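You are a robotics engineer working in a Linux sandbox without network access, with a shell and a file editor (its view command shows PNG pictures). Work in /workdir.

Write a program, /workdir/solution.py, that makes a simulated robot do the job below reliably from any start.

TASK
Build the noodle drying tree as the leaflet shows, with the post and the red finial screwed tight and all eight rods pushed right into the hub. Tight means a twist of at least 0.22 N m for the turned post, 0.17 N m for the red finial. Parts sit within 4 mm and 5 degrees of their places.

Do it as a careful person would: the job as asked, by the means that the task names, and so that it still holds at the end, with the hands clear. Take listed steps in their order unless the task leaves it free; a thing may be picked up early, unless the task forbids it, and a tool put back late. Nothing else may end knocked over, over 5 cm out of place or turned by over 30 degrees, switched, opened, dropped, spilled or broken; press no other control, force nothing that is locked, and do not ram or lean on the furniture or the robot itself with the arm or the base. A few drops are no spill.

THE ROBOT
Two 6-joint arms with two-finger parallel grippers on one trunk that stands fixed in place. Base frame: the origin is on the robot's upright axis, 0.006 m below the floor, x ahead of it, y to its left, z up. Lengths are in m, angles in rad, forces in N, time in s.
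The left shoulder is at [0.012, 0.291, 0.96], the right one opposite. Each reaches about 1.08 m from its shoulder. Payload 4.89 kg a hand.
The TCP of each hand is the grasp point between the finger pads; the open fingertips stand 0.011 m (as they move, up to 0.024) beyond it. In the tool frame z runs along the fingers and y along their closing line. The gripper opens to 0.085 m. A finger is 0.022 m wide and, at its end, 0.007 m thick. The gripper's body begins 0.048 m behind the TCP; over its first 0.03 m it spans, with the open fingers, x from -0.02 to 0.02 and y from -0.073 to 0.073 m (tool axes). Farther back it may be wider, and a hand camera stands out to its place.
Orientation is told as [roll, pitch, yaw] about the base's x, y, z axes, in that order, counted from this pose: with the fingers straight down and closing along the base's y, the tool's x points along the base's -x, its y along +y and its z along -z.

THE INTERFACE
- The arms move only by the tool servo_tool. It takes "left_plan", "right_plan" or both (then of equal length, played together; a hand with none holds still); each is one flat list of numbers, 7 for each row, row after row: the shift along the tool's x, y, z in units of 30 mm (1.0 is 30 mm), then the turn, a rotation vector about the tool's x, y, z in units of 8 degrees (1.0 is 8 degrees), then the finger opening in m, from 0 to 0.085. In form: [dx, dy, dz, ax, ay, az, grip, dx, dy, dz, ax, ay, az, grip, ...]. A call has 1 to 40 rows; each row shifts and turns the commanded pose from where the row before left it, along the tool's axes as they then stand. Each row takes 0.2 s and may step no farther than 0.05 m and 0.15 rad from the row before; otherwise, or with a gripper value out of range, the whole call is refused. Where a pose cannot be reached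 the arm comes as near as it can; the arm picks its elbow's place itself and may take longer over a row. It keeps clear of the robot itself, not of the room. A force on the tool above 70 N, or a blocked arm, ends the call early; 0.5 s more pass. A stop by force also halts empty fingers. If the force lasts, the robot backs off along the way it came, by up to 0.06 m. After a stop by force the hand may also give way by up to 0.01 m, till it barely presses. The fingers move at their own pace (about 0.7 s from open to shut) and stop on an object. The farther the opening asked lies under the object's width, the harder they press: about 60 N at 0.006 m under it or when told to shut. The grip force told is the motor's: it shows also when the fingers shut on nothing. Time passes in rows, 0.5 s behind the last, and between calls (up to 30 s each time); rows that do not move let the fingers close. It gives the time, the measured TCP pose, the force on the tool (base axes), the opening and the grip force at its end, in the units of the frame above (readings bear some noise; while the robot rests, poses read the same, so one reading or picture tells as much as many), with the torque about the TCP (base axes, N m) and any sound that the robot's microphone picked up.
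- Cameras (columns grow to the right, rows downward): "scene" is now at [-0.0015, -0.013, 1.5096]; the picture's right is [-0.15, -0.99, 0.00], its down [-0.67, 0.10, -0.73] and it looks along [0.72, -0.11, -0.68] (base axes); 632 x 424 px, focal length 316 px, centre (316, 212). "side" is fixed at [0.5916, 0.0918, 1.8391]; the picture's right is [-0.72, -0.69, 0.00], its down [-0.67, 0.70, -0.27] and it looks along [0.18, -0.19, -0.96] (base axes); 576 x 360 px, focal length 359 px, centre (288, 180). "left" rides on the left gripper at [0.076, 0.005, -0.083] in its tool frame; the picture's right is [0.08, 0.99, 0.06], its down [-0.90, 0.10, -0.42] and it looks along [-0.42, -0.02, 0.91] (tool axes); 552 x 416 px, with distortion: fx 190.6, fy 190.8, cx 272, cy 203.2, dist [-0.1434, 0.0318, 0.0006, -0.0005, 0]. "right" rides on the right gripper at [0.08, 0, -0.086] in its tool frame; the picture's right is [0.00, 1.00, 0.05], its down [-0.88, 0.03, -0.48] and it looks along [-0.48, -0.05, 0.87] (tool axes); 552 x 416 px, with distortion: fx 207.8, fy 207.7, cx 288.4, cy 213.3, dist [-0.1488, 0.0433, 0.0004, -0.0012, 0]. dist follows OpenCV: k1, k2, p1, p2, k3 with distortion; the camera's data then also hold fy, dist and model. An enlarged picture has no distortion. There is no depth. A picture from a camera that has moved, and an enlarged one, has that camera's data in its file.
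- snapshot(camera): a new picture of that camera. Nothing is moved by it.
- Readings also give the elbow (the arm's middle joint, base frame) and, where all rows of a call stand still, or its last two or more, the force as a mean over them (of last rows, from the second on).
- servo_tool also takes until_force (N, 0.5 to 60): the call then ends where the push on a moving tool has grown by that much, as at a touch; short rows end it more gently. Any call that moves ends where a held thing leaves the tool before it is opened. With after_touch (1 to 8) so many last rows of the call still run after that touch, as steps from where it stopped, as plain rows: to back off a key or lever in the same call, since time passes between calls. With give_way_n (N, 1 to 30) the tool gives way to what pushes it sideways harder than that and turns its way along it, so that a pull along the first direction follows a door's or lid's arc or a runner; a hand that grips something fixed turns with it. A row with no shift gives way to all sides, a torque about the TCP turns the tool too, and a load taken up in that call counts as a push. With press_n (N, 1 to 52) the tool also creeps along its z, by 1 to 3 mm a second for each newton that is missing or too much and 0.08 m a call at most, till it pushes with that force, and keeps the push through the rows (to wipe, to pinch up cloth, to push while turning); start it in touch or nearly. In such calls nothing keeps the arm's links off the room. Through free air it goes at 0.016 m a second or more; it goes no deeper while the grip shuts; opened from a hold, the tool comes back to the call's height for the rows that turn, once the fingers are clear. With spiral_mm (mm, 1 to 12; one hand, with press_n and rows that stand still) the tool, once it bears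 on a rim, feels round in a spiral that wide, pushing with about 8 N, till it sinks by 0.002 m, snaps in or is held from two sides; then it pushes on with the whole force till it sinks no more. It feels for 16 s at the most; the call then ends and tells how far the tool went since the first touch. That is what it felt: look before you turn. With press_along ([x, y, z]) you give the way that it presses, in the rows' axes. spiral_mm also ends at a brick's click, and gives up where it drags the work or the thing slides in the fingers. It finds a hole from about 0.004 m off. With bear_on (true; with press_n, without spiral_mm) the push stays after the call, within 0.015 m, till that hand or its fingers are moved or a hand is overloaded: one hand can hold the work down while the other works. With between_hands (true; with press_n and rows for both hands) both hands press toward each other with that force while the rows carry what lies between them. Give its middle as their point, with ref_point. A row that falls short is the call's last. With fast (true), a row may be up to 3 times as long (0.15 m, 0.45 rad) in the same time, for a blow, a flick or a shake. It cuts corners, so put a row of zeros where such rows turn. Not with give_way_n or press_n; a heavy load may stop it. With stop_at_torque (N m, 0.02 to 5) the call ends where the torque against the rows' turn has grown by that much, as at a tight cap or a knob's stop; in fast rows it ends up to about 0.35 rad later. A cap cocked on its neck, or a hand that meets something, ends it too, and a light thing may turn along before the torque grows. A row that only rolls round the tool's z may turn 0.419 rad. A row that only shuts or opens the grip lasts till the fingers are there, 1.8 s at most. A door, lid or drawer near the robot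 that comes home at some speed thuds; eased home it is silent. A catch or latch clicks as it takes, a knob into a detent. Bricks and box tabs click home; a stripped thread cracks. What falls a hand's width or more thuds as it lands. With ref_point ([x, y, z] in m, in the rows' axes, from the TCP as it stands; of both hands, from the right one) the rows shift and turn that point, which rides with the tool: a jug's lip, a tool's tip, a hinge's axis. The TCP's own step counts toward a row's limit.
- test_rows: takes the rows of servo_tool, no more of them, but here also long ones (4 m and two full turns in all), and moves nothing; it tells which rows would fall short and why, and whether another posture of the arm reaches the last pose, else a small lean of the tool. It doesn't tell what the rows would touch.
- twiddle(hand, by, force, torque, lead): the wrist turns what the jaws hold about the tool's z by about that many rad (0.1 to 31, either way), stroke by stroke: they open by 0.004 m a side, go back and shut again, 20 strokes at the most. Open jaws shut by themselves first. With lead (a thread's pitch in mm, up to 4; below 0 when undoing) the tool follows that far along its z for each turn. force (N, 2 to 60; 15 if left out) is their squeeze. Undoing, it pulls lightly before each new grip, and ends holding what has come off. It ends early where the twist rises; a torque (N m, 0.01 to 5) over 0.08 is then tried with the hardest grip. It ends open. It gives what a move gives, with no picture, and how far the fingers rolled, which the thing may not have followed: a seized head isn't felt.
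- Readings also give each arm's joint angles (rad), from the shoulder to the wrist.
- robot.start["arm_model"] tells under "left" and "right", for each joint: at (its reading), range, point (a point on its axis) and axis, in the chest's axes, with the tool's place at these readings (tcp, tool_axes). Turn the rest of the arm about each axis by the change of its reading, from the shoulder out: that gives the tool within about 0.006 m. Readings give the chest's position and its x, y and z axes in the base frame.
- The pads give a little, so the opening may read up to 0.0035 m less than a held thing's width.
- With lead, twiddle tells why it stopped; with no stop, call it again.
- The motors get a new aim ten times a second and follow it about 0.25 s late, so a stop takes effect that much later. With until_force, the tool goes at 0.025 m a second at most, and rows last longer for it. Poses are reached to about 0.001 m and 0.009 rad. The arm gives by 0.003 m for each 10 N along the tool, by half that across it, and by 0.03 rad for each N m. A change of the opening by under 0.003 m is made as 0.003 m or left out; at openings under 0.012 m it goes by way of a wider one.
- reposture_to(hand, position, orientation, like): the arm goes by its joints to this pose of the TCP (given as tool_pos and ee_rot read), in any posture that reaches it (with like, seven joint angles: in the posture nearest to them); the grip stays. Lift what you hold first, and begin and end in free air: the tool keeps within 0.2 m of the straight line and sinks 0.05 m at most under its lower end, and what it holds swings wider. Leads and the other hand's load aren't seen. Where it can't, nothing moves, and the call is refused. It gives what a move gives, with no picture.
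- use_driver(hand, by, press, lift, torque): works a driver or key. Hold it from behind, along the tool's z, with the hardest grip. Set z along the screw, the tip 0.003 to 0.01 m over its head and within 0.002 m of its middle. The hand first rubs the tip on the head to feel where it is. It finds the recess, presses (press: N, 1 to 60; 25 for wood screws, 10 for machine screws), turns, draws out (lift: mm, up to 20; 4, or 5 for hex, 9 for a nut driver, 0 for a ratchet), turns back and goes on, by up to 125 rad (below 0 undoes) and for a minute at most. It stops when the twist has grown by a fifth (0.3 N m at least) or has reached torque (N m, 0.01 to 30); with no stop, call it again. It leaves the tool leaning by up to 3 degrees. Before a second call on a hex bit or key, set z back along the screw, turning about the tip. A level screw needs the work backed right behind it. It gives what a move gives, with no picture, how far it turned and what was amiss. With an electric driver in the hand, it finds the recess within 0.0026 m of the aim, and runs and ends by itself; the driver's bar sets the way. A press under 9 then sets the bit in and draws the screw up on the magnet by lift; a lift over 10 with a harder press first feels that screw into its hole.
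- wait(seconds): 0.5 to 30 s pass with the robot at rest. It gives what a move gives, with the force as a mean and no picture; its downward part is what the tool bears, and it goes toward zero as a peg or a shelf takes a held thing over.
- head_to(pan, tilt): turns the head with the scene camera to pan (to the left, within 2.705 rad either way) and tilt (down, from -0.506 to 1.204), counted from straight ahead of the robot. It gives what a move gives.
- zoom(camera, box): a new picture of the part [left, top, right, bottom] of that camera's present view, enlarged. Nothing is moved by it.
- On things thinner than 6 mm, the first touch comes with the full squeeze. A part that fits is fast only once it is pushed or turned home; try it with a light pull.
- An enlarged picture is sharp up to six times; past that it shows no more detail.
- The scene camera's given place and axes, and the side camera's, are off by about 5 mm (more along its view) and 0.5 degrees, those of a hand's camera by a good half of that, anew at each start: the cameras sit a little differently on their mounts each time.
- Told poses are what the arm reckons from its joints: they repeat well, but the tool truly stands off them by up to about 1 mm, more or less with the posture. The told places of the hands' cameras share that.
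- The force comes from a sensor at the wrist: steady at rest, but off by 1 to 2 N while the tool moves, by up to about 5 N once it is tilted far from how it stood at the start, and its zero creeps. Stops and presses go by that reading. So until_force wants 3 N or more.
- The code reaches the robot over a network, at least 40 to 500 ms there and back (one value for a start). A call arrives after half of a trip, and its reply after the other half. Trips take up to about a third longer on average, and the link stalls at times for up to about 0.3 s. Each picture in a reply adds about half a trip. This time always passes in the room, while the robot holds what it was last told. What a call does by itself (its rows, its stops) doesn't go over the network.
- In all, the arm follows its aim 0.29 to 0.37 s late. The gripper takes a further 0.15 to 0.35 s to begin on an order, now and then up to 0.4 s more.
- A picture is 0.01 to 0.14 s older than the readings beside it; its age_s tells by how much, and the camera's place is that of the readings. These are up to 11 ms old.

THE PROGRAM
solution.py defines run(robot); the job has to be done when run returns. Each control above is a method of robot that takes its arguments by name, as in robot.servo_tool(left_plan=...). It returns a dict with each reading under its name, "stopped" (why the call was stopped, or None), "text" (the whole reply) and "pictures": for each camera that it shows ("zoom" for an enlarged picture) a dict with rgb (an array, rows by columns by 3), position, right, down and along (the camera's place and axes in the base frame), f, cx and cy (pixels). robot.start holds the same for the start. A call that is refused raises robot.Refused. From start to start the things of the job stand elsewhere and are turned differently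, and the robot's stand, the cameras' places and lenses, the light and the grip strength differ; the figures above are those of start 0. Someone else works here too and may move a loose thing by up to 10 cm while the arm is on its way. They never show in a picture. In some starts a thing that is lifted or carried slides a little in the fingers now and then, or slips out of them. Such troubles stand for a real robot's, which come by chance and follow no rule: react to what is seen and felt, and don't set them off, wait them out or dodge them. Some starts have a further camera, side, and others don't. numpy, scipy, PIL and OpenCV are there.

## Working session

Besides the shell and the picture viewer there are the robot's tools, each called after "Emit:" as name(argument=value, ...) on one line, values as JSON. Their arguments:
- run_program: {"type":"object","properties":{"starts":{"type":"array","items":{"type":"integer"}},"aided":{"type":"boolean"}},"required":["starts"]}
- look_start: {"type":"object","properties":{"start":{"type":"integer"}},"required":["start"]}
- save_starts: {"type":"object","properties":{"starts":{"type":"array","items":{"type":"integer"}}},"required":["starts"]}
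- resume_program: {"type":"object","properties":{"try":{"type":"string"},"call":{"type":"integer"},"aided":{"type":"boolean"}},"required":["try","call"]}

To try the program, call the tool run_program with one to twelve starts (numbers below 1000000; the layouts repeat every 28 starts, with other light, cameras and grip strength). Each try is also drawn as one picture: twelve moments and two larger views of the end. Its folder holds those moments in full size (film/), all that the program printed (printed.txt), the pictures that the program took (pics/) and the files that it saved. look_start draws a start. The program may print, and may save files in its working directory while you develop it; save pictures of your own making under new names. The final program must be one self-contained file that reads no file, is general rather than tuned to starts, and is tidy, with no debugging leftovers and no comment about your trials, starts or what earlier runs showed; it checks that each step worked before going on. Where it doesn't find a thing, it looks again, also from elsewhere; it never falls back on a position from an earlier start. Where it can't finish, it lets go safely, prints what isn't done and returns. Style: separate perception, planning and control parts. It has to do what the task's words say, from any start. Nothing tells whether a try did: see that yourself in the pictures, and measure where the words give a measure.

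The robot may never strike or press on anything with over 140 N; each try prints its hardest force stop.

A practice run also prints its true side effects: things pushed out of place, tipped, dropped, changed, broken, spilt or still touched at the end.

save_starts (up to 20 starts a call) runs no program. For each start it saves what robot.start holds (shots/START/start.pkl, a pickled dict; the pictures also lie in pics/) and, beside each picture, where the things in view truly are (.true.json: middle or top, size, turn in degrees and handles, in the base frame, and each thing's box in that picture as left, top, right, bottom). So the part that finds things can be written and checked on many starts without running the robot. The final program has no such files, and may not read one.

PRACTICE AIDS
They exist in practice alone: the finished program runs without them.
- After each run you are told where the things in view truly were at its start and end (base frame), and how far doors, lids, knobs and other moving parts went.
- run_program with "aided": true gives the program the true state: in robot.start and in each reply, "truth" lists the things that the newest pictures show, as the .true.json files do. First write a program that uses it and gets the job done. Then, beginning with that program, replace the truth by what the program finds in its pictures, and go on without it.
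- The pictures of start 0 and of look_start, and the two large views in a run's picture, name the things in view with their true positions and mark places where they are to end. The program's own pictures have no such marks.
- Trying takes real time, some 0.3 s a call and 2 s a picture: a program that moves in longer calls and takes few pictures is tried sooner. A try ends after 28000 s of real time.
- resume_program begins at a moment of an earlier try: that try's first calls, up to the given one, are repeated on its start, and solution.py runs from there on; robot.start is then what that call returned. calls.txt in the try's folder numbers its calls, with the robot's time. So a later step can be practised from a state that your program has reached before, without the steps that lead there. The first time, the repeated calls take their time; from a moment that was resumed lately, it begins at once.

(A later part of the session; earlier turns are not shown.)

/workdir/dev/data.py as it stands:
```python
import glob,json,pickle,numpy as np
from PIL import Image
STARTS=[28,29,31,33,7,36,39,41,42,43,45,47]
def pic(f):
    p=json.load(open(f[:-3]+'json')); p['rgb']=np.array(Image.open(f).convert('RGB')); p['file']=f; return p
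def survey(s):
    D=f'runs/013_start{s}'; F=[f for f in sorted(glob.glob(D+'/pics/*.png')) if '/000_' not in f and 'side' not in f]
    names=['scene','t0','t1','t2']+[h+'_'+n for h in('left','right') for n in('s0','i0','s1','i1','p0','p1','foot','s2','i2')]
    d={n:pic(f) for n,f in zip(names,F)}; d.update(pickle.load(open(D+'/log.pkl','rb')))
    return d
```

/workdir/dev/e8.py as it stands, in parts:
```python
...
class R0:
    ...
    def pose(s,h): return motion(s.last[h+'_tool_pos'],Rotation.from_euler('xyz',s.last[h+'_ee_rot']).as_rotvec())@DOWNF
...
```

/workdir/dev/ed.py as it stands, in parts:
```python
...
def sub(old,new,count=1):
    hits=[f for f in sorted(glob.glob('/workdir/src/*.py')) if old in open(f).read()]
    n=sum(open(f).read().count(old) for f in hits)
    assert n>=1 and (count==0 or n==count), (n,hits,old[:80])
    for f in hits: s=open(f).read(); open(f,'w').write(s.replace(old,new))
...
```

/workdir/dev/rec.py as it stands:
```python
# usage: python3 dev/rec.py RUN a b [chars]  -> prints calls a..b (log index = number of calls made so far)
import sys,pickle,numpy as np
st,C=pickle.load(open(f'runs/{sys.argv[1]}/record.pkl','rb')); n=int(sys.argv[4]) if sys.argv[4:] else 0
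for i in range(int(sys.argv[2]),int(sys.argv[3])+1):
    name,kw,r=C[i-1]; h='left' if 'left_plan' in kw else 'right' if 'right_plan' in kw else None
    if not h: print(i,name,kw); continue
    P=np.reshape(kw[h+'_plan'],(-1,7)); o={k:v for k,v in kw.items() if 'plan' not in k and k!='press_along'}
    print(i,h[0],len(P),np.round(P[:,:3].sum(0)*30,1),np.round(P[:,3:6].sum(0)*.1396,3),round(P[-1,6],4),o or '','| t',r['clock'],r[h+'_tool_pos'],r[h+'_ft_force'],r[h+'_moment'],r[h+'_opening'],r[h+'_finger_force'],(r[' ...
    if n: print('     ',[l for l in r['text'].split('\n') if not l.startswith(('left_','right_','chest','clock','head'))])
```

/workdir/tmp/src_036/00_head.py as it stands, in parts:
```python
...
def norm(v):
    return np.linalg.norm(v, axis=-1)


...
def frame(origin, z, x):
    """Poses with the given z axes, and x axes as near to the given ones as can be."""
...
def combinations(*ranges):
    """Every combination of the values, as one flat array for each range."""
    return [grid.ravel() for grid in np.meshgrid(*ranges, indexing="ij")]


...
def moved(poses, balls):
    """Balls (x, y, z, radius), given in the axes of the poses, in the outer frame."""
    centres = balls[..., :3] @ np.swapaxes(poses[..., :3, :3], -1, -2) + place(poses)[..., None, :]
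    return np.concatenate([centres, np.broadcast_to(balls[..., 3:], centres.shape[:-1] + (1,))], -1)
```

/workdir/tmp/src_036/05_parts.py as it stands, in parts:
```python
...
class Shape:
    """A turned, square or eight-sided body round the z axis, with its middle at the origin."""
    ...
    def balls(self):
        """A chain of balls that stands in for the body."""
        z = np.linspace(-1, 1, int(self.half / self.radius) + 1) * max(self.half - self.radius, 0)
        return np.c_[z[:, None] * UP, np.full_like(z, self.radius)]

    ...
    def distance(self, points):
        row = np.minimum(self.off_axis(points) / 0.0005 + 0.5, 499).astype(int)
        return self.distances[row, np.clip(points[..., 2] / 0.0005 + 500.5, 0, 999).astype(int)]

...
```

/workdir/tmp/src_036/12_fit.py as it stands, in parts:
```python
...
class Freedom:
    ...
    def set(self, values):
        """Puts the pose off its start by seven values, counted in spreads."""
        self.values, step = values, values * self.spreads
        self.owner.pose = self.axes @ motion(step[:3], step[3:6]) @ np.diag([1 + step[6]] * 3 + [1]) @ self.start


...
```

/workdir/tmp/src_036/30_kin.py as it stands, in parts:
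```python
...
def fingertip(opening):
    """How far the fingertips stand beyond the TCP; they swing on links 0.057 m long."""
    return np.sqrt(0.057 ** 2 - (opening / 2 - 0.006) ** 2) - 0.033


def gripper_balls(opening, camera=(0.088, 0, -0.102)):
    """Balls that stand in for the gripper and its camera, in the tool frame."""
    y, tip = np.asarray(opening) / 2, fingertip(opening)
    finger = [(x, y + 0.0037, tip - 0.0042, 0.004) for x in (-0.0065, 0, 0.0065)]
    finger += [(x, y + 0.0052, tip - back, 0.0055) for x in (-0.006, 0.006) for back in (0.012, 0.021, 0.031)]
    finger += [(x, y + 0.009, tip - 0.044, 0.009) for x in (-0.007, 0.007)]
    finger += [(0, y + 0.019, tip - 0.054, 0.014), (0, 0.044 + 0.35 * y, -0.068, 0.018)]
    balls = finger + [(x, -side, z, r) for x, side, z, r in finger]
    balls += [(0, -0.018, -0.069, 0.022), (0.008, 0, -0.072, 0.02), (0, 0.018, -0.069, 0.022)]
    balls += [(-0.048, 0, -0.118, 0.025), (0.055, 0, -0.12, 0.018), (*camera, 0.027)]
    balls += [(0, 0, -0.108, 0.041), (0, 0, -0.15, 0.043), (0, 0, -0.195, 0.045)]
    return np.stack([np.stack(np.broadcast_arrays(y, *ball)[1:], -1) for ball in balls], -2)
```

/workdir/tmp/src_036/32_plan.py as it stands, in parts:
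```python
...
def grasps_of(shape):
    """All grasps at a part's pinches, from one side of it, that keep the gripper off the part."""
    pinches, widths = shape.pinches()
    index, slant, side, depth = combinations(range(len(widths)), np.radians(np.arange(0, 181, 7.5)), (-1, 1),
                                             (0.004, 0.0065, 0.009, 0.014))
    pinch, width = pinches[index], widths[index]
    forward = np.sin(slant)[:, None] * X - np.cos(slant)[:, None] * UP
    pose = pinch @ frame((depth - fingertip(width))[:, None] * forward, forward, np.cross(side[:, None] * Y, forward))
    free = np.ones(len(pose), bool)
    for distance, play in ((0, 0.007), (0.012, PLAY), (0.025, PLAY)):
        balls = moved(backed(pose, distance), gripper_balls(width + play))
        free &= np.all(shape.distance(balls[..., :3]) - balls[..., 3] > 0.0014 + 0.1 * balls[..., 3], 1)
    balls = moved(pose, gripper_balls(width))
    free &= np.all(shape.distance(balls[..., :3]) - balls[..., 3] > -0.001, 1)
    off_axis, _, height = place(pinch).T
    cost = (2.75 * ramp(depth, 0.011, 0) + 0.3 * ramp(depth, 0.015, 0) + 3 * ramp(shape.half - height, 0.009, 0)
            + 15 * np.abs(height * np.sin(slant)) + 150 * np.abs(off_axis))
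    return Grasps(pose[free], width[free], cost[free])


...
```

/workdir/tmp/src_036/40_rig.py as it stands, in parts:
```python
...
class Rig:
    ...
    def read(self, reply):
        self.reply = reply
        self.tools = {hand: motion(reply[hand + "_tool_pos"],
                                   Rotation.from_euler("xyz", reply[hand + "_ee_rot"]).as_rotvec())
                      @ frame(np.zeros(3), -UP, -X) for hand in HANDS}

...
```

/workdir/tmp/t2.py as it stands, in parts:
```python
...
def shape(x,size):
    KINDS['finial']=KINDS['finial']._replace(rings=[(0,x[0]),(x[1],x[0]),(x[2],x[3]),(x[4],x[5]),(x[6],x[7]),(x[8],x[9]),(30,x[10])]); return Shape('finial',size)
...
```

```bash
cd /workdir && cat dev/ed.py && cat > tmp/g1.py <<'E'
import sys; sys.path.insert(0,'dev')
from env import *
for name in ("post","hub","finial","rod"):
  for s in (0.94,1.03):
    sh=Shape(name,s); g=grasps_of(sh)
    x,back=combinations(np.linspace(-0.011,0.011,7),np.arange(0.02,0.0431,0.0023))
    pts=np.stack(np.broadcast_arrays(x,g.width[:,None]/2,fingertip(g.width)[:,None]-back,0),-1)
    d=sh.distance(moved(g.pose,pts)[...,:3]).min(1)
    bad=d<-0.001
    print(name,s,len(bad),bad.sum())
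    if name=="post" and s==1.03:
        print(sorted({(round(p[2,3]*1000),round(p[2,2],2)) for p in g.pose[bad]}))
E
python3 tmp/g1.py | cut -c1-2500
```

```text
import glob
def sub(old,new,count=1):
    hits=[f for f in sorted(glob.glob('/workdir/src/*.py')) if old in open(f).read()]
    n=sum(open(f).read().count(old) for f in hits)
    assert n>=1 and (count==0 or n==count), (n,hits,old[:80])
    for f in hits: s=open(f).read(); open(f,'w').write(s.replace(old,new))
def method(name,new,file=None):
    """Replaces a whole def (by its name) with new text."""
    import re
    hits=[(f,m) for f in sorted(glob.glob('/workdir/src/*.py')) if not file or file in f for m in re.finditer(r'^( *)def '+name+r'\(.*\n(?:\1 +.*\n|\n(?=\n*\1 +\S))*',open(f).read(),re.M)]
    assert len(hits)==1,(name,len(hits))
    f,m=hits[0]; s=open(f).read(); new=new.strip('\n')
    open(f,'w').write(s[:m.start()]+new+'\n'+s[m.end():] if new else s[:m.start()]+s[m.end():].lstrip('\n'))
post 0.94 1349 14
post 1.03 1313 14
[(-63, np.float64(0.87)), (-62, np.float64(0.79)), (32, np.float64(-0.71)), (33, np.float64(-0.79)), (36, np.float64(-0.71)), (38, np.float64(-0.71)), (41, np.float64(-0.79))]
hub 0.94 288 0
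hub 1.03 326 0
finial 0.94 200 0
finial 1.03 200 0
rod 0.94 455 0
rod 1.03 438 0
```

```bash
cd /workdir && python3 - <<'E'
import sys; sys.path.insert(0,'dev')
from ed import *
sub('''    balls = moved(pose, gripper_balls(width))
    free &= np.all(shape.distance(balls[..., :3]) - balls[..., 3] > -0.001, 1)
''','''    balls = moved(pose, np.concatenate([gripper_balls(width), pad_face(width)], 1))
    free &= np.all(shape.distance(balls[..., :3]) - balls[..., 3] > -0.001, 1)
''')
sub('''def gripper_balls(opening''','''def pad_face(openings):
    """Points on the face of a finger pad and a little beyond its root, as balls of no size in the tool frame."""
    x, back = combinations(np.linspace(-0.011, 0.011, 7), np.linspace(0.02, 0.043, 11))
    return np.stack(np.broadcast_arrays(x, openings[:, None] / 2, fingertip(openings)[:, None] - back, 0), -1)


def gripper_balls(opening''')
E
grep -h -B1 "twists" runs/036_*/log.txt | grep -v '^--' | cut -c1-330 | head -70
```

```text
[134]   force [-1.1 -0.6  5.6]
[136]   twists [0.   0.13 0.15 0.14 0.16 0.15 0.15 0.15 0.16 0.16 0.17 0.18 0.19 0.2  0.21 0.2  0.22 0.22 0.23 0.23 0.24 0.25 0.25 0.24 0.25 0.25 0.25 0.24 0.25 0.24 0.25 0.41] drift -0.01004
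[256]   force [0.2 0.6 4.9]
[258]   twists [0.   0.09 0.09 0.12 0.09 0.12 0.1  0.12 0.13 0.07 0.13 0.11 0.13 0.13 0.15 0.14 0.16 0.16 0.17 0.17 0.16 0.14 0.13 0.16 0.16 0.17 0.16 0.4 ] drift -0.02013
[188]   force [-1.2  0.3  6.6]
[190]   twists [0.   0.18 0.18 0.19 0.2  0.21 0.23 0.23 0.22 0.23 0.25 0.25 0.26 0.27 0.29 0.3  0.31 0.33 0.33 0.35 0.36 0.37 0.36 0.39 0.39 0.38 0.38 0.39 0.38 0.37 0.38 0.38 0.39 0.48 0.67] drift -0.01031
[303]   force [0.8 1.  5.8]
[305]   twists [0.   0.14 0.15 0.12 0.16 0.16 0.17 0.16 0.18 0.17 0.18 0.17 0.2  0.17 0.09 0.17 0.17 0.16 0.48] drift 0.009026
[158]   force [-3.8 -0.6  7.6]
[160]   twists [0.   0.11 0.11 0.11 0.11 0.11 0.1  0.11 0.14 0.15 0.16 0.17 0.15 0.14 0.15 0.17 0.17 0.19 0.18 0.19 0.18 0.19 0.18 0.2  0.2  0.18 0.19 0.38] drift -0.0107
[292]   force [0.6 0.1 5.9]
[294]   twists [0.   0.13 0.13 0.13 0.1  0.14 0.14 0.15 0.11 0.12 0.14 0.14 0.14 0.17 0.17 0.17 0.16 0.18 0.17 0.17 0.18 0.18 0.17 0.17 0.2  0.2  0.19 0.16 0.18 0.14 0.17 0.27 0.34] drift -0.01975
[121]   force [-0.6  1.1  7.7]
[123]   twists [0.   0.12 0.13 0.15 0.16 0.15 0.15 0.15 0.15 0.14 0.14 0.14 0.12 0.13 0.14 0.14 0.14 0.19 0.17 0.28 0.31 0.35] drift -4.193e-05
[230]   force [0.3 0.  6.3]
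[232]   twists [0.   0.14 0.12 0.14 0.14 0.14 0.16 0.17 0.42] drift 0.0202
[126]   force [-0.9 -0.2  5.6]
[128]   twists [0.   0.13 0.13 0.13 0.14 0.14 0.15 0.14 0.15 0.16 0.19 0.19 0.2  0.18 0.18 0.2  0.21 0.22 0.22 0.21 0.22 0.23 0.19 0.25 0.25 0.27 0.27 0.26 0.27 0.26 0.25 0.25 0.32 0.41] drift -0.009923
[243]   force [ 0.1 -0.8  6. ]
[245]   twists [0.   0.14 0.15 0.14 0.17 0.16 0.15 0.16 0.17 0.17 0.18 0.19 0.2  0.19 0.18 0.18 0.19 0.16 0.18 0.33] drift 0.01995
[134]   force [-0.3 -0.6  3.8]
[136]   twists [0.   0.14 0.17 0.17 0.18 0.19 0.19 0.2  0.21 0.22 0.23 0.24 0.24 0.25 0.25 0.26 0.28 0.29 0.29 0.3  0.3  0.31 0.33 0.33 0.34 0.36 0.35 0.35 0.35 0.35 0.34 0.34 0.34 0.35 0.35 0.43 0.88] drift 0.01991
[255]   force [ 1.3 -1.   9. ]
[257]   twists [0.   0.13 0.14 0.14 0.15 0.15 0.16 0.16 0.17 0.17 0.18 0.2  0.22 0.22 0.22 0.22 0.24 0.25 0.25 0.25 0.21 0.24 0.26 0.26 0.23 0.24 0.25 0.24 0.22 0.23 0.49] drift 9.209e-05
[134]   force [-0.3 -0.3  5.4]
[136]   twists [0.   0.12 0.12 0.13 0.14 0.15 0.15 0.16 0.17 0.17 0.18 0.18 0.18 0.19 0.21 0.2  0.22 0.21 0.22 0.22 0.23 0.24 0.24 0.26 0.26 0.25 0.25 0.26 0.26 0.26 0.26 0.24 0.25 0.4 ] drift -0.01975
[259]   force [0.6 0.5 4.8]
[261]   twists [0.   0.13 0.14 0.14 0.14 0.15 0.16 0.17 0.17 0.17 0.19 0.18 0.18 0.19 0.19 0.2  0.21 0.21 0.21 0.18 0.19 0.18 0.17 0.21 0.2  0.17 0.18 0.2  0.21 0.2  0.41] drift -0.01002
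[144]   force [-0.8 -0.7  3.2]
[146]   twists [0.   0.11 0.12 0.13 0.13 0.12 0.15 0.15 0.16 0.17 0.18 0.18 0.18 0.17 0.2  0.19 0.23 0.22 0.21 0.22 0.23 0.18 0.23 0.22 0.21 0.2  0.23 0.23 0.25 0.23 0.25 0.26 0.24 0.23 0.22 0.23 0.33 0.36 0.36 0.45 0.48 0.52] drift -0.0002885
[276]   force [-1.4 -0.7  4.6]
[278]   twists [0.   0.1  0.1  0.1  0.11 0.11 0.11 0.1  0.11 0.12 0.12 0.14 0.14 0.15 0.16 0.16 0.15 0.15 0.16 0.17 0.17 0.19 0.05 0.19 0.21 0.2  0.18 0.18 0.18 0.19 0.2  0.22 0.19 0.19 0.22 0.37] drift -0.0101
[137]   force [-0.6  0.4  5.2]
[139]   twists [0.   0.13 0.14 0.15 0.17 0.16 0.17 0.16 0.17 0.18 0.18 0.18 0.2  0.19 0.19 0.2  0.21 0.22 0.21 0.22 0.22 0.22 0.22 0.23 0.23 0.23 0.23 0.32 0.56] drift -2.835e-05
[247]   force [-2.  -2.2  3.9]
[249]   twists [0.   0.13 0.13 0.15 0.14 0.14 0.16 0.15 0.16 0.16 0.16 0.17 0.17 0.17 0.17 0.16 0.17 0.17 0.37] drift 0.01958
[122]   force [-3.2  0.1  5.2]
[124]   twists [0.   0.14 0.15 0.14 0.14 0.15 0.15 0.15 0.16 0.17 0.15 0.16 0.16 0.17 0.19 0.2  0.19 0.19 0.18 0.18 0.17 0.16 0.17 0.19 0.33] drift -0.02008
[256]   force [ 0.6 -0.7  4.1]
[258]   twists [0.   0.18 0.17 0.2  0.21 0.23 0.23 0.24 0.25 0.24 0.22 0.24 0.26 0.26 0.25 0.25 0.24 0.24 0.24 0.32 0.34 0.31 0.29 0.27 0.22 0.24 0.22 0.21 0.17 0.11 0.12 0.03 0.06 0.07 0.09 0.17 0.27 0.33] drift 0.0002605
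[141]   force [-1.   0.1  6.3]
[143]   twists [0.   0.11 0.11 0.13 0.14 0.13 0.14 0.15 0.16 0.16 0.16 0.18 0.18 0.19 0.2  0.21 0.22 0.22 0.23 0.22 0.24 0.23 0.24 0.24 0.25 0.25 0.25 0.26 0.26 0.26 0.26 0.26 0.25 0.26 0.25 0.25 0.43] drift 0.009569
[260]   force [-1.5  0.   5.7]
[262]   twists [ 0.    0.11  0.13  0.15  0.12  0.15  0.13  0.14 -0.04  0.03  0.03  0.12  0.16  0.15  0.14  0.15  0.11  0.16  0.15  0.16  0.15  0.17  0.16  0.16  0.14  0.15  0.33] drift -0.0002011
[133]   force [3.2 0.2 4.5]
[135]   twists [0.   0.13 0.14 0.16 0.14 0.16 0.16 0.16 0.16 0.17 0.17 0.18 0.18 0.17 0.17 0.15 0.17 0.17 0.17 0.45] drift 0.0004539
[277]   force [0.2 0.6 4.1]
[279]   twists [0.   0.12 0.15 0.15 0.16 0.15 0.16 0.15 0.16 0.17 0.16 0.17 0.17 0.16 0.16 0.16 0.16 0.16 0.22 0.23 0.24 0.22 0.24 0.24 0.23 0.23 0.24 0.24 0.25 0.26 0.21 0.23 0.23 0.23 0.26 0.24 0.27 0.24 0.25 0.28 0.28 0.32 0.26 0.27 0.27 0.26 0.27 0.3  0.28 0.24 0.29 0.26 0.4  0.53] drift -0.009311
```

```bash
cd /workdir && ls runs/036_start145 && cat dev/moves.py && python3 - <<'E'
import pickle
r=pickle.load(open('/workdir/runs/036_start145/record.pkl','rb'))
print(type(r),len(r))
e=r[133]
print(type(e), [type(x) for x in e] if not isinstance(e,dict) else e.keys())
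import pprint
s=pprint.pformat(e,width=200); print(s[:5000])
E
```

```text
calls.txt
film
film.png
log.txt
pics
printed.txt
record.pkl
solution.py
states.pkl
# usage: python3 dev/moves.py RUN... -> true moves of things that were not in a hand's reach
import sys,pickle,numpy as np
for run in sys.argv[1:]:
    st,C=pickle.load(open(f'runs/{run}/record.pkl','rb')); last={}; tools=None; print(run)
    for i,(n,kw,r) in enumerate(C):
        if 'left_tool_pos' in r: tools=np.array([r['left_tool_pos'],r['right_tool_pos']])
        for t in r.get('truth') or []:
            if 'centre' not in t or t['name'] in('drying rod','rod rest'): continue
            c=np.array(t['centre']); near=tools is not None and np.linalg.norm(tools-c,axis=1).min()
            if t['name'] in last:
                j,c0,y0,near0=last[t['name']]
                if np.linalg.norm(c-c0)>.003 and (min(near,near0)>.06 and 'post' not in t['name'] or min(near,near0)>.13): print(' ',j+1,i+1,t['name'],c0,np.round((c-c0)*1000),t.get('yaw',0)-y0,t.get('tilt'),'hand',round(near0,2),round(near,2))
            last[t['name']]=i,c,t.get('yaw',0),near
    print(' ',list(last))
<class 'tuple'> 2Traceback (most recent call last):
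  File "<stdin>", line 4, in <module>
IndexError: tuple index out of range
```

```bash
cd /workdir && python3 - <<'E'
import pickle
st,C=pickle.load(open('/workdir/runs/036_start145/record.pkl','rb'))
seen=set()
for t in st['truth']:
    if t['name'] not in seen: print(t); seen.add(t['name'])
last={}
for i,(n,kw,r) in enumerate(C[:300]):
    for t in r.get('truth') or []:
        if any(k in t['name'] for k in ('foot','turned post','finial')) and i>100:
            v=(t.get('centre'),t.get('yaw'),{k:v for k,v in t.items() if k not in('name','centre','yaw','size','box','boxes','tilt')})
            if str(v[:2])!=last.get(t['name']): print(i+1,n,t['name'],str(v)[:150])
            last[t['name']]=str(v[:2])
E
```

```text
{'name': 'marble foot', 'centre': [0.803, 0.069, 0.756], 'size': [0.177, 0.177, 0.028], 'yaw': 174.0, 'tilt': 0, 'foot_top_z': [0.742, 0.77]}
{'name': 'eight-sided hub', 'centre': [0.956, -0.112, 0.762], 'size': [0.082, 0.082, 0.041], 'yaw': 140.0, 'tilt': 0, 'foot_top_z': [0.742, 0.783]}
{'name': 'drying rod', 'centre': [0.985, 0.423, 0.764], 'size': [0.011, 0.011, 0.158], 'yaw': 60.0, 'tilt': 90, 'foot_top_z': [0.758, 0.771]}
{'name': 'turned post', 'centre': [1.028, 0.1, 0.759], 'size': [0.037, 0.037, 0.207], 'yaw': 45.0, 'tilt': 91, 'foot_top_z': [0.739, 0.779]}
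{'name': 'red finial', 'centre': [0.837, -0.125, 0.756], 'size': [0.035, 0.035, 0.028], 'yaw': -67.0, 'tilt': 0, 'foot_top_z': [0.742, 0.77]}
102 servo_tool marble foot ([0.802, 0.069, 0.756], 174.0, {'foot_top_z': [0.742, 0.77]})
102 servo_tool turned post ([0.803, 0.069, 0.863], 67.0, {'foot_top_z': [0.76, 0.967]})
102 servo_tool red finial ([0.837, -0.125, 0.756], -67.0, {'foot_top_z': [0.742, 0.77]})
103 servo_tool turned post ([0.803, 0.069, 0.863], 140.0, {'foot_top_z': [0.759, 0.966]})
104 servo_tool turned post ([0.802, 0.069, 0.863], 140.0, {'foot_top_z': [0.759, 0.966]})
107 servo_tool marble foot ([0.803, 0.069, 0.756], 174.0, {'foot_top_z': [0.742, 0.77]})
107 servo_tool turned post ([0.803, 0.069, 0.863], 141.0, {'foot_top_z': [0.759, 0.966]})
108 servo_tool marble foot ([0.804, 0.07, 0.756], 172.0, {'foot_top_z': [0.742, 0.77]})
108 servo_tool turned post ([0.804, 0.07, 0.862], 31.0, {'foot_top_z': [0.759, 0.966]})
116 servo_tool turned post ([0.804, 0.07, 0.862], 30.0, {'foot_top_z': [0.759, 0.966]})
118 servo_tool turned post ([0.804, 0.07, 0.862], 29.0, {'foot_top_z': [0.759, 0.966]})
120 servo_tool turned post ([0.804, 0.07, 0.862], 28.0, {'foot_top_z': [0.759, 0.966]})
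121 servo_tool turned post ([0.804, 0.07, 0.862], 27.0, {'foot_top_z': [0.759, 0.966]})
123 servo_tool turned post ([0.804, 0.07, 0.862], 26.0, {'foot_top_z': [0.759, 0.965]})
125 servo_tool turned post ([0.804, 0.07, 0.862], 25.0, {'foot_top_z': [0.759, 0.965]})
126 servo_tool turned post ([0.804, 0.07, 0.862], 24.0, {'foot_top_z': [0.759, 0.965]})
128 servo_tool turned post ([0.804, 0.07, 0.862], 23.0, {'foot_top_z': [0.759, 0.965]})
129 servo_tool turned post ([0.804, 0.07, 0.862], 22.0, {'foot_top_z': [0.759, 0.965]})
131 servo_tool turned post ([0.804, 0.07, 0.862], 21.0, {'foot_top_z': [0.759, 0.965]})
132 servo_tool turned post ([0.804, 0.07, 0.862], 20.0, {'foot_top_z': [0.759, 0.965]})
135 servo_tool marble foot ([0.804, 0.069, 0.756], 172.0, {'foot_top_z': [0.742, 0.77]})
135 servo_tool turned post ([0.804, 0.069, 0.862], 20.0, {'foot_top_z': [0.759, 0.965]})
163 servo_tool red finial ([0.837, -0.126, 0.756], -67.0, {'foot_top_z': [0.742, 0.77]})
164 servo_tool red finial ([0.833, -0.123, 0.803], -67.0, {'foot_top_z': [0.789, 0.817]})
166 servo_tool red finial ([0.803, 0.069, 1.004], 14.0, {'foot_top_z': [0.989, 1.018]})
169 servo_tool red finial ([0.803, 0.068, 0.994], 14.0, {'foot_top_z': [0.979, 1.008]})
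172 servo_tool red finial ([0.804, 0.07, 0.982], 14.0, {'foot_top_z': [0.968, 0.997]})
173 servo_tool red finial ([0.804, 0.069, 0.975], 14.0, {'foot_top_z': [0.962, 0.989]})
175 servo_tool red finial ([0.804, 0.07, 0.975], -37.0, {'foot_top_z': [0.961, 0.989]})
176 servo_tool red finial ([0.804, 0.069, 0.975], -37.0, {'foot_top_z': [0.961, 0.989]})
187 servo_tool red finial ([0.804, 0.069, 0.974], 37.0, {'foot_top_z': [0.96, 0.988]})
191 servo_tool red finial ([0.804, 0.07, 0.974], 37.0, {'foot_top_z': [0.96, 0.988]})
192 servo_tool marble foot ([0.808, 0.07, 0.756], 167.0, {'foot_top_z': [0.742, 0.771]})
192 servo_tool turned post ([0.807, 0.07, 0.862], 16.0, {'foot_top_z': [0.759, 0.966]})
192 servo_tool red finial ([0.807, 0.07, 0.974], 110.0, {'foot_top_z': [0.96, 0.988]})
193 servo_tool turned post ([0.808, 0.07, 0.862], 16.0, {'foot_top_z': [0.759, 0.965]})
193 servo_tool red finial ([0.808, 0.07, 0.973], 110.0, {'foot_top_z': [0.96, 0.987]})
197 servo_tool marble foot ([0.808, 0.071, 0.756], 168.0, {'foot_top_z': [0.742, 0.77]})
197 servo_tool turned post ([0.808, 0.072, 0.862], 16.0, {'foot_top_z': [0.759, 0.966]})
197 servo_tool red finial ([0.808, 0.072, 0.973], -176.0, {'foot_top_z': [0.959, 0.987]})
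198 servo_tool turned post ([0.808, 0.071, 0.862], 16.0, {'foot_top_z': [0.759, 0.965]})
198 servo_tool red finial ([0.808, 0.071, 0.973], -176.0, {'foot_top_z': [0.959, 0.986]})
201 servo_tool turned post ([0.807, 0.071, 0.862], 16.0, {'foot_top_z': [0.759, 0.965]})
201 servo_tool red finial ([0.807, 0.071, 0.973], -176.0, {'foot_top_z': [0.959, 0.987]})
202 servo_tool marble foot ([0.803, 0.073, 0.756], 159.0, {'foot_top_z': [0.742, 0.771]})
202 servo_tool turned post ([0.804, 0.073, 0.862], 8.0, {'foot_top_z': [0.759, 0.966]})
202 servo_tool red finial ([0.805, 0.073, 0.972], -103.0, {'foot_top_z': [0.958, 0.986]})
203 servo_tool turned post ([0.803, 0.073, 0.862], 8.0, {'foot_top_z': [0.759, 0.965]})
203 servo_tool red finial ([0.803, 0.073, 0.972], -104.0, {'foot_top_z': [0.958, 0.986]})
207 servo_tool marble foot ([0.803, 0.073, 0.756], 160.0, {'foot_top_z': [0.742, 0.77]})
208 servo_tool marble foot ([0.804, 0.072, 0.756], 159.0, {'foot_top_z': [0.742, 0.771]})
208 servo_tool turned post ([0.804, 0.072, 0.862], 8.0, {'foot_top_z': [0.759, 0.966]})
208 servo_tool red finial ([0.803, 0.071, 0.971], -31.0, {'foot_top_z': [0.957, 0.985]})
209 servo_tool red finial ([0.804, 0.072, 0.971], -31.0, {'foot_top_z': [0.957, 0.985]})
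213 servo_tool red finial ([0.804, 0.072, 0.97], 42.0, {'foot_top_z': [0.956, 0.984]})
218 servo_tool marble foot ([0.803, 0.073, 0.756], 157.0, {'foot_top_z': [0.742, 0.77]})
218 servo_tool turned post ([0.803, 0.073, 0.862], 13.0, {'foot_top_z': [0.759, 0.966]})
218 servo_tool red finial ([0.803, 0.073, 0.969], 168.0, {'foot_top_z': [0.955, 0.983]})
219 servo_tool turned post ([0.803, 0.073, 0.862], 14.0, {'foot_top_z': [0.759, 0.965]})
219 servo_tool red finial ([0.803, 0.073, 0.969], 169.0, {'foot_top_z': [0.955, 0.983]})
226 servo_tool turned post ([0.803, 0.073, 0.862], 13.0, {'foot_top_z': [0.759, 0.966]})
226 servo_tool red finial ([0.803, 0.073, 0.969], 168.0, {'foot_top_z': [0.955, 0.983]})
228 servo_tool turned post ([0.803, 0.073, 0.862], 12.0, {'foot_top_z': [0.759, 0.966]})
228 servo_tool red finial ([0.803, 0.073, 0.969], 167.0, {'foot_top_z': [0.955, 0.983]})
230 servo_tool turned post ([0.803, 0.073, 0.862], 11.0, {'foot_top_z': [0.759, 0.965]})
230 servo_tool red finial ([0.803, 0.073, 0.969], 166.0, {'foot_top_z': [0.955, 0.983]})
231 servo_tool turned post ([0.803, 0.073, 0.862], 10.0, {'foot_top_z': [0.759, 0.965]})
232 servo_tool red finial ([0.803, 0.073, 0.969], 165.0, {'foot_top_z': [0.955, 0.983]})
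233 servo_tool turned post ([0.803, 0.073, 0.862], 9.0, {'foot_top_z': [0.759, 0.965]})
233 servo_tool red finial ([0.803, 0.073, 0.969], 164.0, {'foot_top_z': [0.955, 0.983]})
235 servo_tool turned post ([0.803, 0.073, 0.862], 8.0, {'foot_top_z': [0.759, 0.965]})
236 servo_tool red finial ([0.803, 0.073, 0.969], 163.0, {'foot_top_z': [0.955, 0.983]})
237 servo_tool turned post ([0.803, 0.073, 0.862], 7.0, {'foot_top_z': [0.759, 0.965]})
237 servo_tool red finial ([0.803, 0.073, 0.969], 162.0, {'foot_top_z': [0.955, 0.983]})
239 servo_tool turned post ([0.803, 0.073, 0.862], 6.0, {'foot_top_z': [0.759, 0.965]})
239 servo_tool red finial ([0.803, 0.073, 0.969], 161.0, {'foot_top_z': [0.955, 0.983]})
241 servo_tool turned post ([0.803, 0.073, 0.862], 5.0, {'foot_top_z': [0.759, 0.965]})
241 servo_tool red finial ([0.803, 0.073, 0.969], 160.0, {'foot_top_z': [0.955, 0.983]})
243 servo_tool red finial ([0.803, 0.073, 0.969], 159.0, {'foot_top_z': [0.955, 0.983]})
245 servo_tool red finial ([0.803, 0.073, 0.969], 158.0, {'foot_top_z': [0.955, 0.983]})
247 servo_tool red finial ([0.803, 0.073, 0.969], 157.0, {'foot_top_z': [0.955, 0.983]})
250 servo_tool red finial ([0.803, 0.073, 0.969], 156.0, {'foot_top_z': [0.955, 0.983]})
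252 servo_tool red finial ([0.803, 0.073, 0.969], 155.0, {'foot_top_z': [0.955, 0.983]})
256 servo_tool red finial ([0.803, 0.073, 0.969], 154.0, {'foot_top_z': [0.955, 0.983]})
261 servo_tool red finial ([0.803, 0.073, 0.969], 153.0, {'foot_top_z': [0.955, 0.983]})
263 servo_tool red finial ([0.803, 0.073, 0.969], 152.0, {'foot_top_z': [0.955, 0.983]})
266 servo_tool red finial ([0.803, 0.073, 0.969], 151.0, {'foot_top_z': [0.955, 0.983]})
268 servo_tool red finial ([0.803, 0.073, 0.969], 150.0, {'foot_top_z': [0.955, 0.983]})
271 servo_tool red finial ([0.803, 0.073, 0.969], 149.0, {'foot_top_z': [0.955, 0.983]})
272 servo_tool red finial ([0.803, 0.073, 0.969], 148.0, {'foot_top_z': [0.955, 0.983]})
274 servo_tool red finial ([0.803, 0.073, 0.969], 147.0, {'foot_top_z': [0.955, 0.983]})
276 servo_tool red finial ([0.803, 0.073, 0.969], 146.0, {'foot_top_z': [0.955, 0.983]})
277 servo_tool marble foot ([0.803, 0.073, 0.756], 156.0, {'foot_top_z': [0.742, 0.77]})
277 servo_tool turned post ([0.803, 0.073, 0.862], 4.0, {'foot_top_z': [0.759, 0.965]})
299 servo_tool red finial ([0.804, 0.073, 0.969], 146.0, {'foot_top_z': [0.955, 0.983]})
```

```bash
cd /workdir && cat > dev/threads.py <<'E'
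# usage: python3 dev/threads.py PREFIX.. -> how far post and finial have turned back (deg, + = loosened) since they were tightened
import sys,pickle,glob,re,numpy as np
for d in sorted(sum([glob.glob(f'runs/{p}*') for p in sys.argv[1:]],[])):
    try: st,C=pickle.load(open(d+'/record.pkl','rb'))
    except Exception: continue
    ns=[int(m) for m in re.findall(r'\[(\d+)\] tight, gap',open(d+'/log.txt').read())]
    Y={};H=[]
    for n,kw,r in C:
        for t in r.get('truth') or []: Y[t['name']]=(t.get('yaw'),t.get('centre'))
        H.append(dict(Y))
    if len(ns)<2 or 'red finial' not in Y: continue
    w=lambda a:(a+180)%360-180
    p=np.array([h['turned post'][0]-h['marble foot'][0] for h in H[ns[0]-1:]]); p=w(p-p[0])
    f=np.array([h['red finial'][0]-h['turned post'][0] for h in H[ns[1]-1:]]); f=w(f-f[0])
    ft=np.array([h['marble foot'][0] for h in H if 'marble foot' in h]); ft=w(ft-ft[0]); fc=np.array([h['marble foot'][1] for h in H if 'marble foot' in h])
    print(d[5:],'post max %d after finial %d end %d | finial end %d | foot turned %d moved %d'%(p.max(),p[ns[1]-ns[0]],p[-1],f[-1],ft[-1],1000*np.linalg.norm(fc[-1]-fc[0])))
E
python3 dev/threads.py 029 03
```

```text
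030_start100 post max 0 after finial 0 end 0 | finial end 0 | foot turned 0 moved 0
030_start95 post max 0 after finial 0 end 0 | finial end 0 | foot turned 0 moved 0
031_start101 post max 0 after finial 0 end 0 | finial end 0 | foot turned -1 moved 1
031_start102 post max 0 after finial 0 end 0 | finial end 0 | foot turned -3 moved 1
031_start103 post max 1 after finial 0 end 0 | finial end 0 | foot turned 0 moved 0
031_start112 post max 0 after finial 0 end 0 | finial end 0 | foot turned 0 moved 0
031_start113 post max 0 after finial -115 end -115 | finial end 137 | foot turned -1 moved 1
031_start114 post max 0 after finial 0 end 0 | finial end 0 | foot turned -1 moved 1
031_start115 post max 8 after finial 0 end 8 | finial end 0 | foot turned -2 moved 0
031_start116 post max 1 after finial 1 end 1 | finial end 0 | foot turned -1 moved 3
031_start117 post max 0 after finial 0 end 0 | finial end 0 | foot turned -1 moved 2
031_start118 post max 0 after finial 0 end 0 | finial end 0 | foot turned 0 moved 0
034_start119 post max 0 after finial 0 end 0 | finial end 0 | foot turned -1 moved 2
034_start120 post max 0 after finial 0 end 0 | finial end 0 | foot turned 0 moved 0
034_start121 post max 0 after finial 0 end 0 | finial end 0 | foot turned 0 moved 0
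034_start122 post max 0 after finial 0 end 0 | finial end 0 | foot turned -1 moved 1
034_start123 post max 1 after finial -1 end 1 | finial end -1 | foot turned 0 moved 0
034_start125 post max 1 after finial 0 end 1 | finial end 0 | foot turned 11 moved 18
036_start126 post max 0 after finial 0 end -98 | finial end -137 | foot turned -1 moved 0
036_start127 post max 0 after finial 0 end 0 | finial end 0 | foot turned -1 moved 1
036_start128 post max 0 after finial 0 end 0 | finial end 0 | foot turned 0 moved 0
036_start129 post max 0 after finial 0 end 0 | finial end 0 | foot turned 0 moved 0
036_start130 post max 0 after finial 0 end 0 | finial end 0 | foot turned 0 moved 0
036_start131 post max 0 after finial 0 end 0 | finial end 0 | foot turned 0 moved 0
036_start140 post max 0 after finial 0 end 0 | finial end 0 | foot turned 0 moved 0
036_start141 post max 0 after finial 0 end 0 | finial end 0 | foot turned 0 moved 1
036_start142 post max 1 after finial 0 end 0 | finial end 0 | foot turned -1 moved 1
036_start143 post max 2 after finial 1 end 1 | finial end 0 | foot turned -1 moved 0
036_start144 post max 0 after finial 0 end 0 | finial end 0 | foot turned 0 moved 1
036_start145 post max 9 after finial 0 end 0 | finial end 0 | foot turned -18 moved 3
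```

```bash
cd /workdir && python3 - <<'E'
import pickle,re
for run in ('031_start113','036_start126','031_start115'):
    st,C=pickle.load(open(f'/workdir/runs/{run}/record.pkl','rb'))
    ns=[int(m) for m in re.findall(r'\[(\d+)\] tight, gap',open(f'/workdir/runs/{run}/log.txt').read())]
    print(run,ns,len(C)); last={}
    for i,(n,kw,r) in enumerate(C):
        for t in r.get('truth') or []:
            k=t['name']
            if (k in('marble foot','turned post') and i>=ns[0]-2) or (k=='red finial' and i>=ns[1]-2):
                v=(t.get('yaw'),t.get('tilt'))
                if v!=last.get(k): print('  ',i+1,n,k,v,t['centre'])
                last[k]=v
E
```

```text
031_start113 [146, 270] 440
   147 servo_tool marble foot (70.0, 0) [0.705, 0.197, 0.755]
   147 servo_tool turned post (-67.0, 0) [0.705, 0.197, 0.867]
   331 servo_tool red finial (-26.0, 0) [0.705, 0.197, 0.979]
036_start126 [138, 260] 432
   261 servo_tool marble foot (-110.0, 0) [0.821, -0.041, 0.764]
   261 servo_tool turned post (76.0, 0) [0.821, -0.041, 0.874]
   261 servo_tool red finial (-23.0, 0) [0.821, -0.041, 0.984]
031_start115 [123, 235] 731
   122 servo_tool marble foot (-111.0, 0) [0.827, 0.032, 0.752]
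   122 servo_tool turned post (32.0, 0) [0.827, 0.032, 0.865]
   210 servo_tool turned post (31.0, 0) [0.827, 0.032, 0.865]
   231 servo_tool marble foot (-112.0, 0) [0.827, 0.032, 0.752]
   234 servo_tool red finial (-125.0, 0) [0.827, 0.032, 0.978]
   269 servo_tool marble foot (-111.0, 0) [0.827, 0.031, 0.752]
   290 servo_tool marble foot (-112.0, 0) [0.828, 0.031, 0.752]
   344 servo_tool marble foot (-111.0, 0) [0.828, 0.031, 0.752]
   366 servo_tool marble foot (-112.0, 0) [0.828, 0.031, 0.752]
   366 servo_tool turned post (39.0, 0) [0.828, 0.031, 0.865]
   366 servo_tool red finial (-117.0, 0) [0.828, 0.031, 0.978]
```

```bash
cd /workdir && dev/lg 031_start115 355 372 220; python3 dev/rec.py 031_start115 362 368 | cut -c1-330; grep twists runs/031_start115/log.txt | cut -c1-300; grep -c "hub turned" runs/0[23]*/log.txt | grep -v ':0' | tr '\n' ' '
```

```text
[356] tree [0.9 nan 1. ] [-0.103  0.61   0.39 ]
[357] held rod 0.8574 [-0.305  0.116  0.468] [0.    0.007 0.002]
[360] joint [0.797 0.96  1.    0.984] [-0.2 -0.4  1.4] [-0.206 -0.3    0.059] [-0.01  -0.005 -0.003]
[362] push [ 0.4 -0.5 22.8] [2.2 0.9 0.5] True
[363] push [-0.2 -0.5  2. ] [1.5 0.6 0.8] True
[364] push [-0.803 -0.393  0.274] [ 2.3 -1.   0.4] True
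[365] push [-0.895 -0.487  0.325] [ 2.3 -0.9  1. ] True
[368] ===== pushing rod 7 in 822.1
[368] rod costs [0.9 2.3]
[369] take rod left cost 0.9029 at [-0.015  0.     0.002] [ 0.991 -0.    -0.131] tool [-0.114 -0.063 -0.991]
[371] lying rod 0.9761 [ 0.675 -0.172  0.017]
362 r 33 [38.8 -0.1 -4.8] [ 0.     0.001 -0.001] 0.0039 {'until_force': 4.0} | t 810.2 [0.8905, -0.0756, 0.9455] [2.2, 0.9, 0.5] [-0.1, 0.3, -0.03] 0.0116 52.2 stopped in row 9 (right h
363 r 28 [32.6 -0.1 -4. ] [ 0.     0.001 -0.001] 0.0039 {'until_force': 4.0} | t 814.8 [0.8797, -0.0578, 0.9449] [1.5, 0.6, 0.8] [0.01, 0.28, 0.01] 0.0116 52.8 stopped in row 20 (right 
364 r 10 [11.8 -0.  -1.5] [ 0.  0. -0.] 0.0039 {'until_force': 4.0} | t 816.5 [0.8787, -0.0564, 0.9443] [2.3, -1.0, 0.4] [-0.01, 0.24, 0.0] 0.0116 53.0 stopped in row 5 (right h
365 r 9 [10.2 -0.  -1.3] [ 0.  0. -0.] 0.0039 {'until_force': 4.0} | t 817.9 [0.8788, -0.0564, 0.9442] [2.3, -0.9, 1.0] [-0.01, 0.23, -0.02] 0.0116 52.6 stopped in row 4 (right h
366 r 1 [ 0.7  0.  -0.1] [-0.  0.  0.] 0.0039  | t 818.9 [0.8787, -0.056, 0.9441] [1.5, 0.4, 0.3] [-0.09, 0.19, -0.02] 0.0116 52.9 
367 r 3 [0. 0. 0.] [-0.  0.  0.] 0.0226  | t 820.7 [0.8786, -0.056, 0.9441] [1.4, 0.5, 0.2] [-0.06, 0.19, -0.01] 0.0228 0.1 
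368 r 3 [ -0.2   0.3 -38.9] [0.002 0.002 0.002] 0.0226  | t 822.1 [0.8705, -0.0553, 0.9817] [1.6, 0.5, 0.2] [-0.05, 0.22, -0.03] 0.0228 0.0 
[121]   twists [0.   0.2  0.22 0.23 0.23 0.25 0.25 0.26 0.28 0.26 0.28 0.29 0.28 0.28 0.28 0.27 0.27 0.28 0.28 0.29 0.29 0.49] drift 0.01024
[233]   twists [0.   0.16 0.17 0.17 0.19 0.19 0.2  0.18 0.21 0.19 0.18 0.2  0.19 0.19 0.25 0.39] drift -0.009665
runs/020_start64/log.txt:1 runs/023_start67/log.txt:1 runs/023_start71/log.txt:1 runs/025_start86/log.txt:1 runs/025_start90/log.txt:1 runs/034_start120/log.txt:1 runs/034_start123/log.txt:1 runs/034_start125/log.txt:1 
```

```bash
cd /workdir && cat > dev/threads.py <<'E'
# usage: python3 dev/threads.py PREFIX.. -> changes (deg, + = loosened) of post-foot and finial-post angles since they were tightened
import sys,pickle,glob,re,numpy as np
w=lambda a:(a+180)%360-180
for d in sorted(sum([glob.glob(f'runs/{p}*') for p in sys.argv[1:]],[])):
    try: st,C=pickle.load(open(d+'/record.pkl','rb'))
    except Exception: continue
    log=open(d+'/log.txt').read()
    ns=[int(m) for m in re.findall(r'\[(\d+)\] tight, gap',log)]
    if len(ns)<2 or not st.get('truth'): continue
    out=''
    for a,b,n0 in (('turned post','marble foot',ns[0]),('red finial','turned post',ns[1])):
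        ref=None;last=0
        for i,(n,kw,r) in list(enumerate(C))[n0-1:]:
            Y={t['name']:t.get('yaw') for t in r.get('truth') or []}
            if a in Y and b in Y:
                ref=Y[a]-Y[b] if ref is None else ref; v=w(Y[a]-Y[b]-ref)
                if abs(v-last)>1.5: out+=' %s@%d:%+d'%(a.split()[1],i+1,v); last=v
    turns=re.findall(r'\[(\d+)\] hub turned (\S+)',log)
    if out or turns: print(d[5:],out,'| turns',turns)
E
python3 dev/threads.py 019 02 03
```

```text
019_start36  | turns [('614', '-1.571')]
019_start39  | turns [('571', '2.356')]
019_start4  post@213:+5 post@220:+3 post@222:+1 | turns []
020_start56  post@213:+9 post@222:+7 post@225:+5 post@229:+3 post@232:+1 | turns []
020_start64  | turns [('591', '-1.571')]
020_start65  post@433:+3 | turns []
020_start66  post@207:+2 post@235:+7 post@244:+5 post@247:+3 post@250:+1 | turns []
023_start67  | turns [('467', '1.571')]
023_start71  | turns [('487', '-1.571')]
025_start84  post@457:+5 | turns []
025_start86  | turns [('531', '1.571')]
025_start88  post@273:+2 post@291:+0 | turns []
025_start90  | turns [('535', '2.356')]
031_start115  post@366:+8 | turns []
034_start120  | turns [('605', '2.356')]
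034_start123  | turns [('565', '1.571')]
034_start125  | turns [('551', '2.356')]
036_start143  post@213:+2 | turns []
036_start145  post@218:+8 post@230:+6 post@233:+4 post@237:+2 post@241:+0 | turns []
```

```bash
cd /workdir && python3 - <<'E'
import pickle,re,numpy as np
for run,n in (('031_start115',366),('025_start84',457),('020_start65',433),('036_start145',218),('020_start56',213),('020_start66',235)):
    st,C=pickle.load(open(f'/workdir/runs/{run}/record.pkl','rb'))
    print(run)
    for i in range(n-3,n+1):
        name,kw,r=C[i]; T=r.get('truth') or []
        Y={t['name']:t for t in T}
        hub=Y.get('eight-sided hub')
        rods=sorted((round(np.degrees(np.arctan2(*(np.array(t['centre'])-hub['centre'])[1::-1]))),round(1000*np.linalg.norm((np.array(t['centre'])-hub['centre'])[:2]))) for t in T if t['name']=='drying rod' and hub and t['centre'][2]>hub['centre'][2]-.03)
        h='left' if 'left_plan' in kw else 'right'
        print('  ',i+1,len(kw.get(h+'_plan',[]))//7,{k:v for k,v in kw.items() if 'plan' not in k},[Y[k]['yaw'] if k in Y else None for k in('marble foot','turned post','eight-sided hub','red finial')],rods,r.get(h+'_ft_force'),str(r.get('stopped'))[:40])
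E
```

```text
031_start115
   364 10 {'until_force': 4.0} [-111.0, 31.0, -148.0, -125.0] [(-148, 103), (-102, 103), (-58, 103), (78, 110), (120, 108), (166, 103)] [2.3, -1.0, 0.4] stopped in row 5 (right hand): the force
   365 9 {'until_force': 4.0} [-111.0, 31.0, -148.0, -125.0] [(-148, 103), (-102, 103), (-58, 103), (78, 110), (120, 108), (166, 103)] [2.3, -0.9, 1.0] stopped in row 4 (right hand): the force
   366 1 {} [-112.0, 39.0, -148.0, -117.0] [(-148, 104), (-103, 104), (-58, 103), (78, 112), (125, 116), (167, 105)] [1.5, 0.4, 0.3] None
   367 3 {} [-112.0, 39.0, -148.0, -117.0] [(-148, 104), (-103, 104), (-58, 103), (78, 112), (125, 116), (167, 105)] [1.4, 0.5, 0.2] None
025_start84
   455 1 {} [105.0, -173.0, -34.0, -101.0] [(-170, 120), (101, 97), (146, 97)] [0.1, -0.4, 0.5] None
   456 29 {'until_force': 4.0} [105.0, -173.0, -33.0, -101.0] [(-170, 107), (102, 97), (146, 97)] [-0.2, 0.5, 0.1] stopped in row 14 (left hand): the force
   457 18 {'until_force': 4.0} [105.0, -168.0, -34.0, -96.0] [(-170, 97), (99, 98), (145, 98)] [-1.4, 0.1, 0.6] stopped in row 11 (left hand): the force
   458 9 {'until_force': 4.0} [105.0, -168.0, -34.0, -96.0] [(-170, 97), (100, 98), (145, 98)] [-0.9, 0.9, 0.1] stopped in row 3 (left hand): the force 
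020_start65
   431 3 {} [-74.0, 140.0, 6.0, -139.0] [(-174, 110), (-130, 110), (-84, 111), (-40, 109), (6, 139), (51, 109), (96, 110), (141, 110)] [0.6, 0.7, 0.4] None
   432 34 {'until_force': 4.0} [-74.0, 140.0, 5.0, -139.0] [(-174, 110), (-130, 110), (-85, 109), (-40, 111), (5, 137), (50, 110), (95, 109), (140, 109)] [1.2, 1.3, 0.0] stopped in row 6 (left hand): the force 
   433 31 {'until_force': 4.0} [-74.0, 143.0, 6.0, -137.0] [(-174, 110), (-130, 109), (-85, 110), (-39, 110), (5, 137), (51, 110), (97, 111), (142, 110)] [1.4, 1.2, -0.5] stopped in row 3 (left hand): the force 
   434 4 {} [-74.0, 143.0, 6.0, -137.0] [(-174, 110), (-130, 109), (-85, 110), (-39, 110), (6, 137), (51, 110), (97, 111), (142, 110)] [3.3, 0.9, -0.4] None
036_start145
   216 2 {} [159.0, 8.0, 137.0, 42.0] [] [0.4, 0.6, 0.4] None
   217 3 {} [159.0, 8.0, 137.0, 42.0] [] [0.2, 0.9, 0.4] None
   218 38 {'stop_at_torque': 0.11} [157.0, 13.0, 143.0, 168.0] [] [0.4, 0.5, 0.1] stopped in row 32 (left hand): the torqu
   219 3 {} [157.0, 14.0, 144.0, 169.0] [] [-0.4, 1.1, -0.4] None
020_start56
   211 2 {} [104.0, -28.0, -90.0, -68.0] [] [0.4, 0.0, 0.4] None
   212 3 {} [104.0, -28.0, -90.0, -68.0] [] [0.4, -0.9, 1.6] None
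   213 38 {'stop_at_torque': 0.11} [104.0, -19.0, -82.0, 105.0] [] [-0.2, 0.5, -0.3] stopped in row 26 (right hand): the torq
   214 3 {} [104.0, -19.0, -82.0, 105.0] [] [0.2, 0.4, -0.2] None
020_start66
   233 2 {} [165.0, -131.0, -28.0, 9.0] [] [-0.5, 1.0, 0.4] None
   234 3 {} [165.0, -131.0, -28.0, 9.0] [] [-0.1, 1.2, 0.3] None
   235 38 {'stop_at_torque': 0.11} [165.0, -126.0, -23.0, -172.0] [] [-0.8, 2.0, 0.1] stopped in row 25 (left hand): the torqu
   236 3 {} [165.0, -126.0, -22.0, -172.0] [] [-0.5, 1.4, 0.2] None
```

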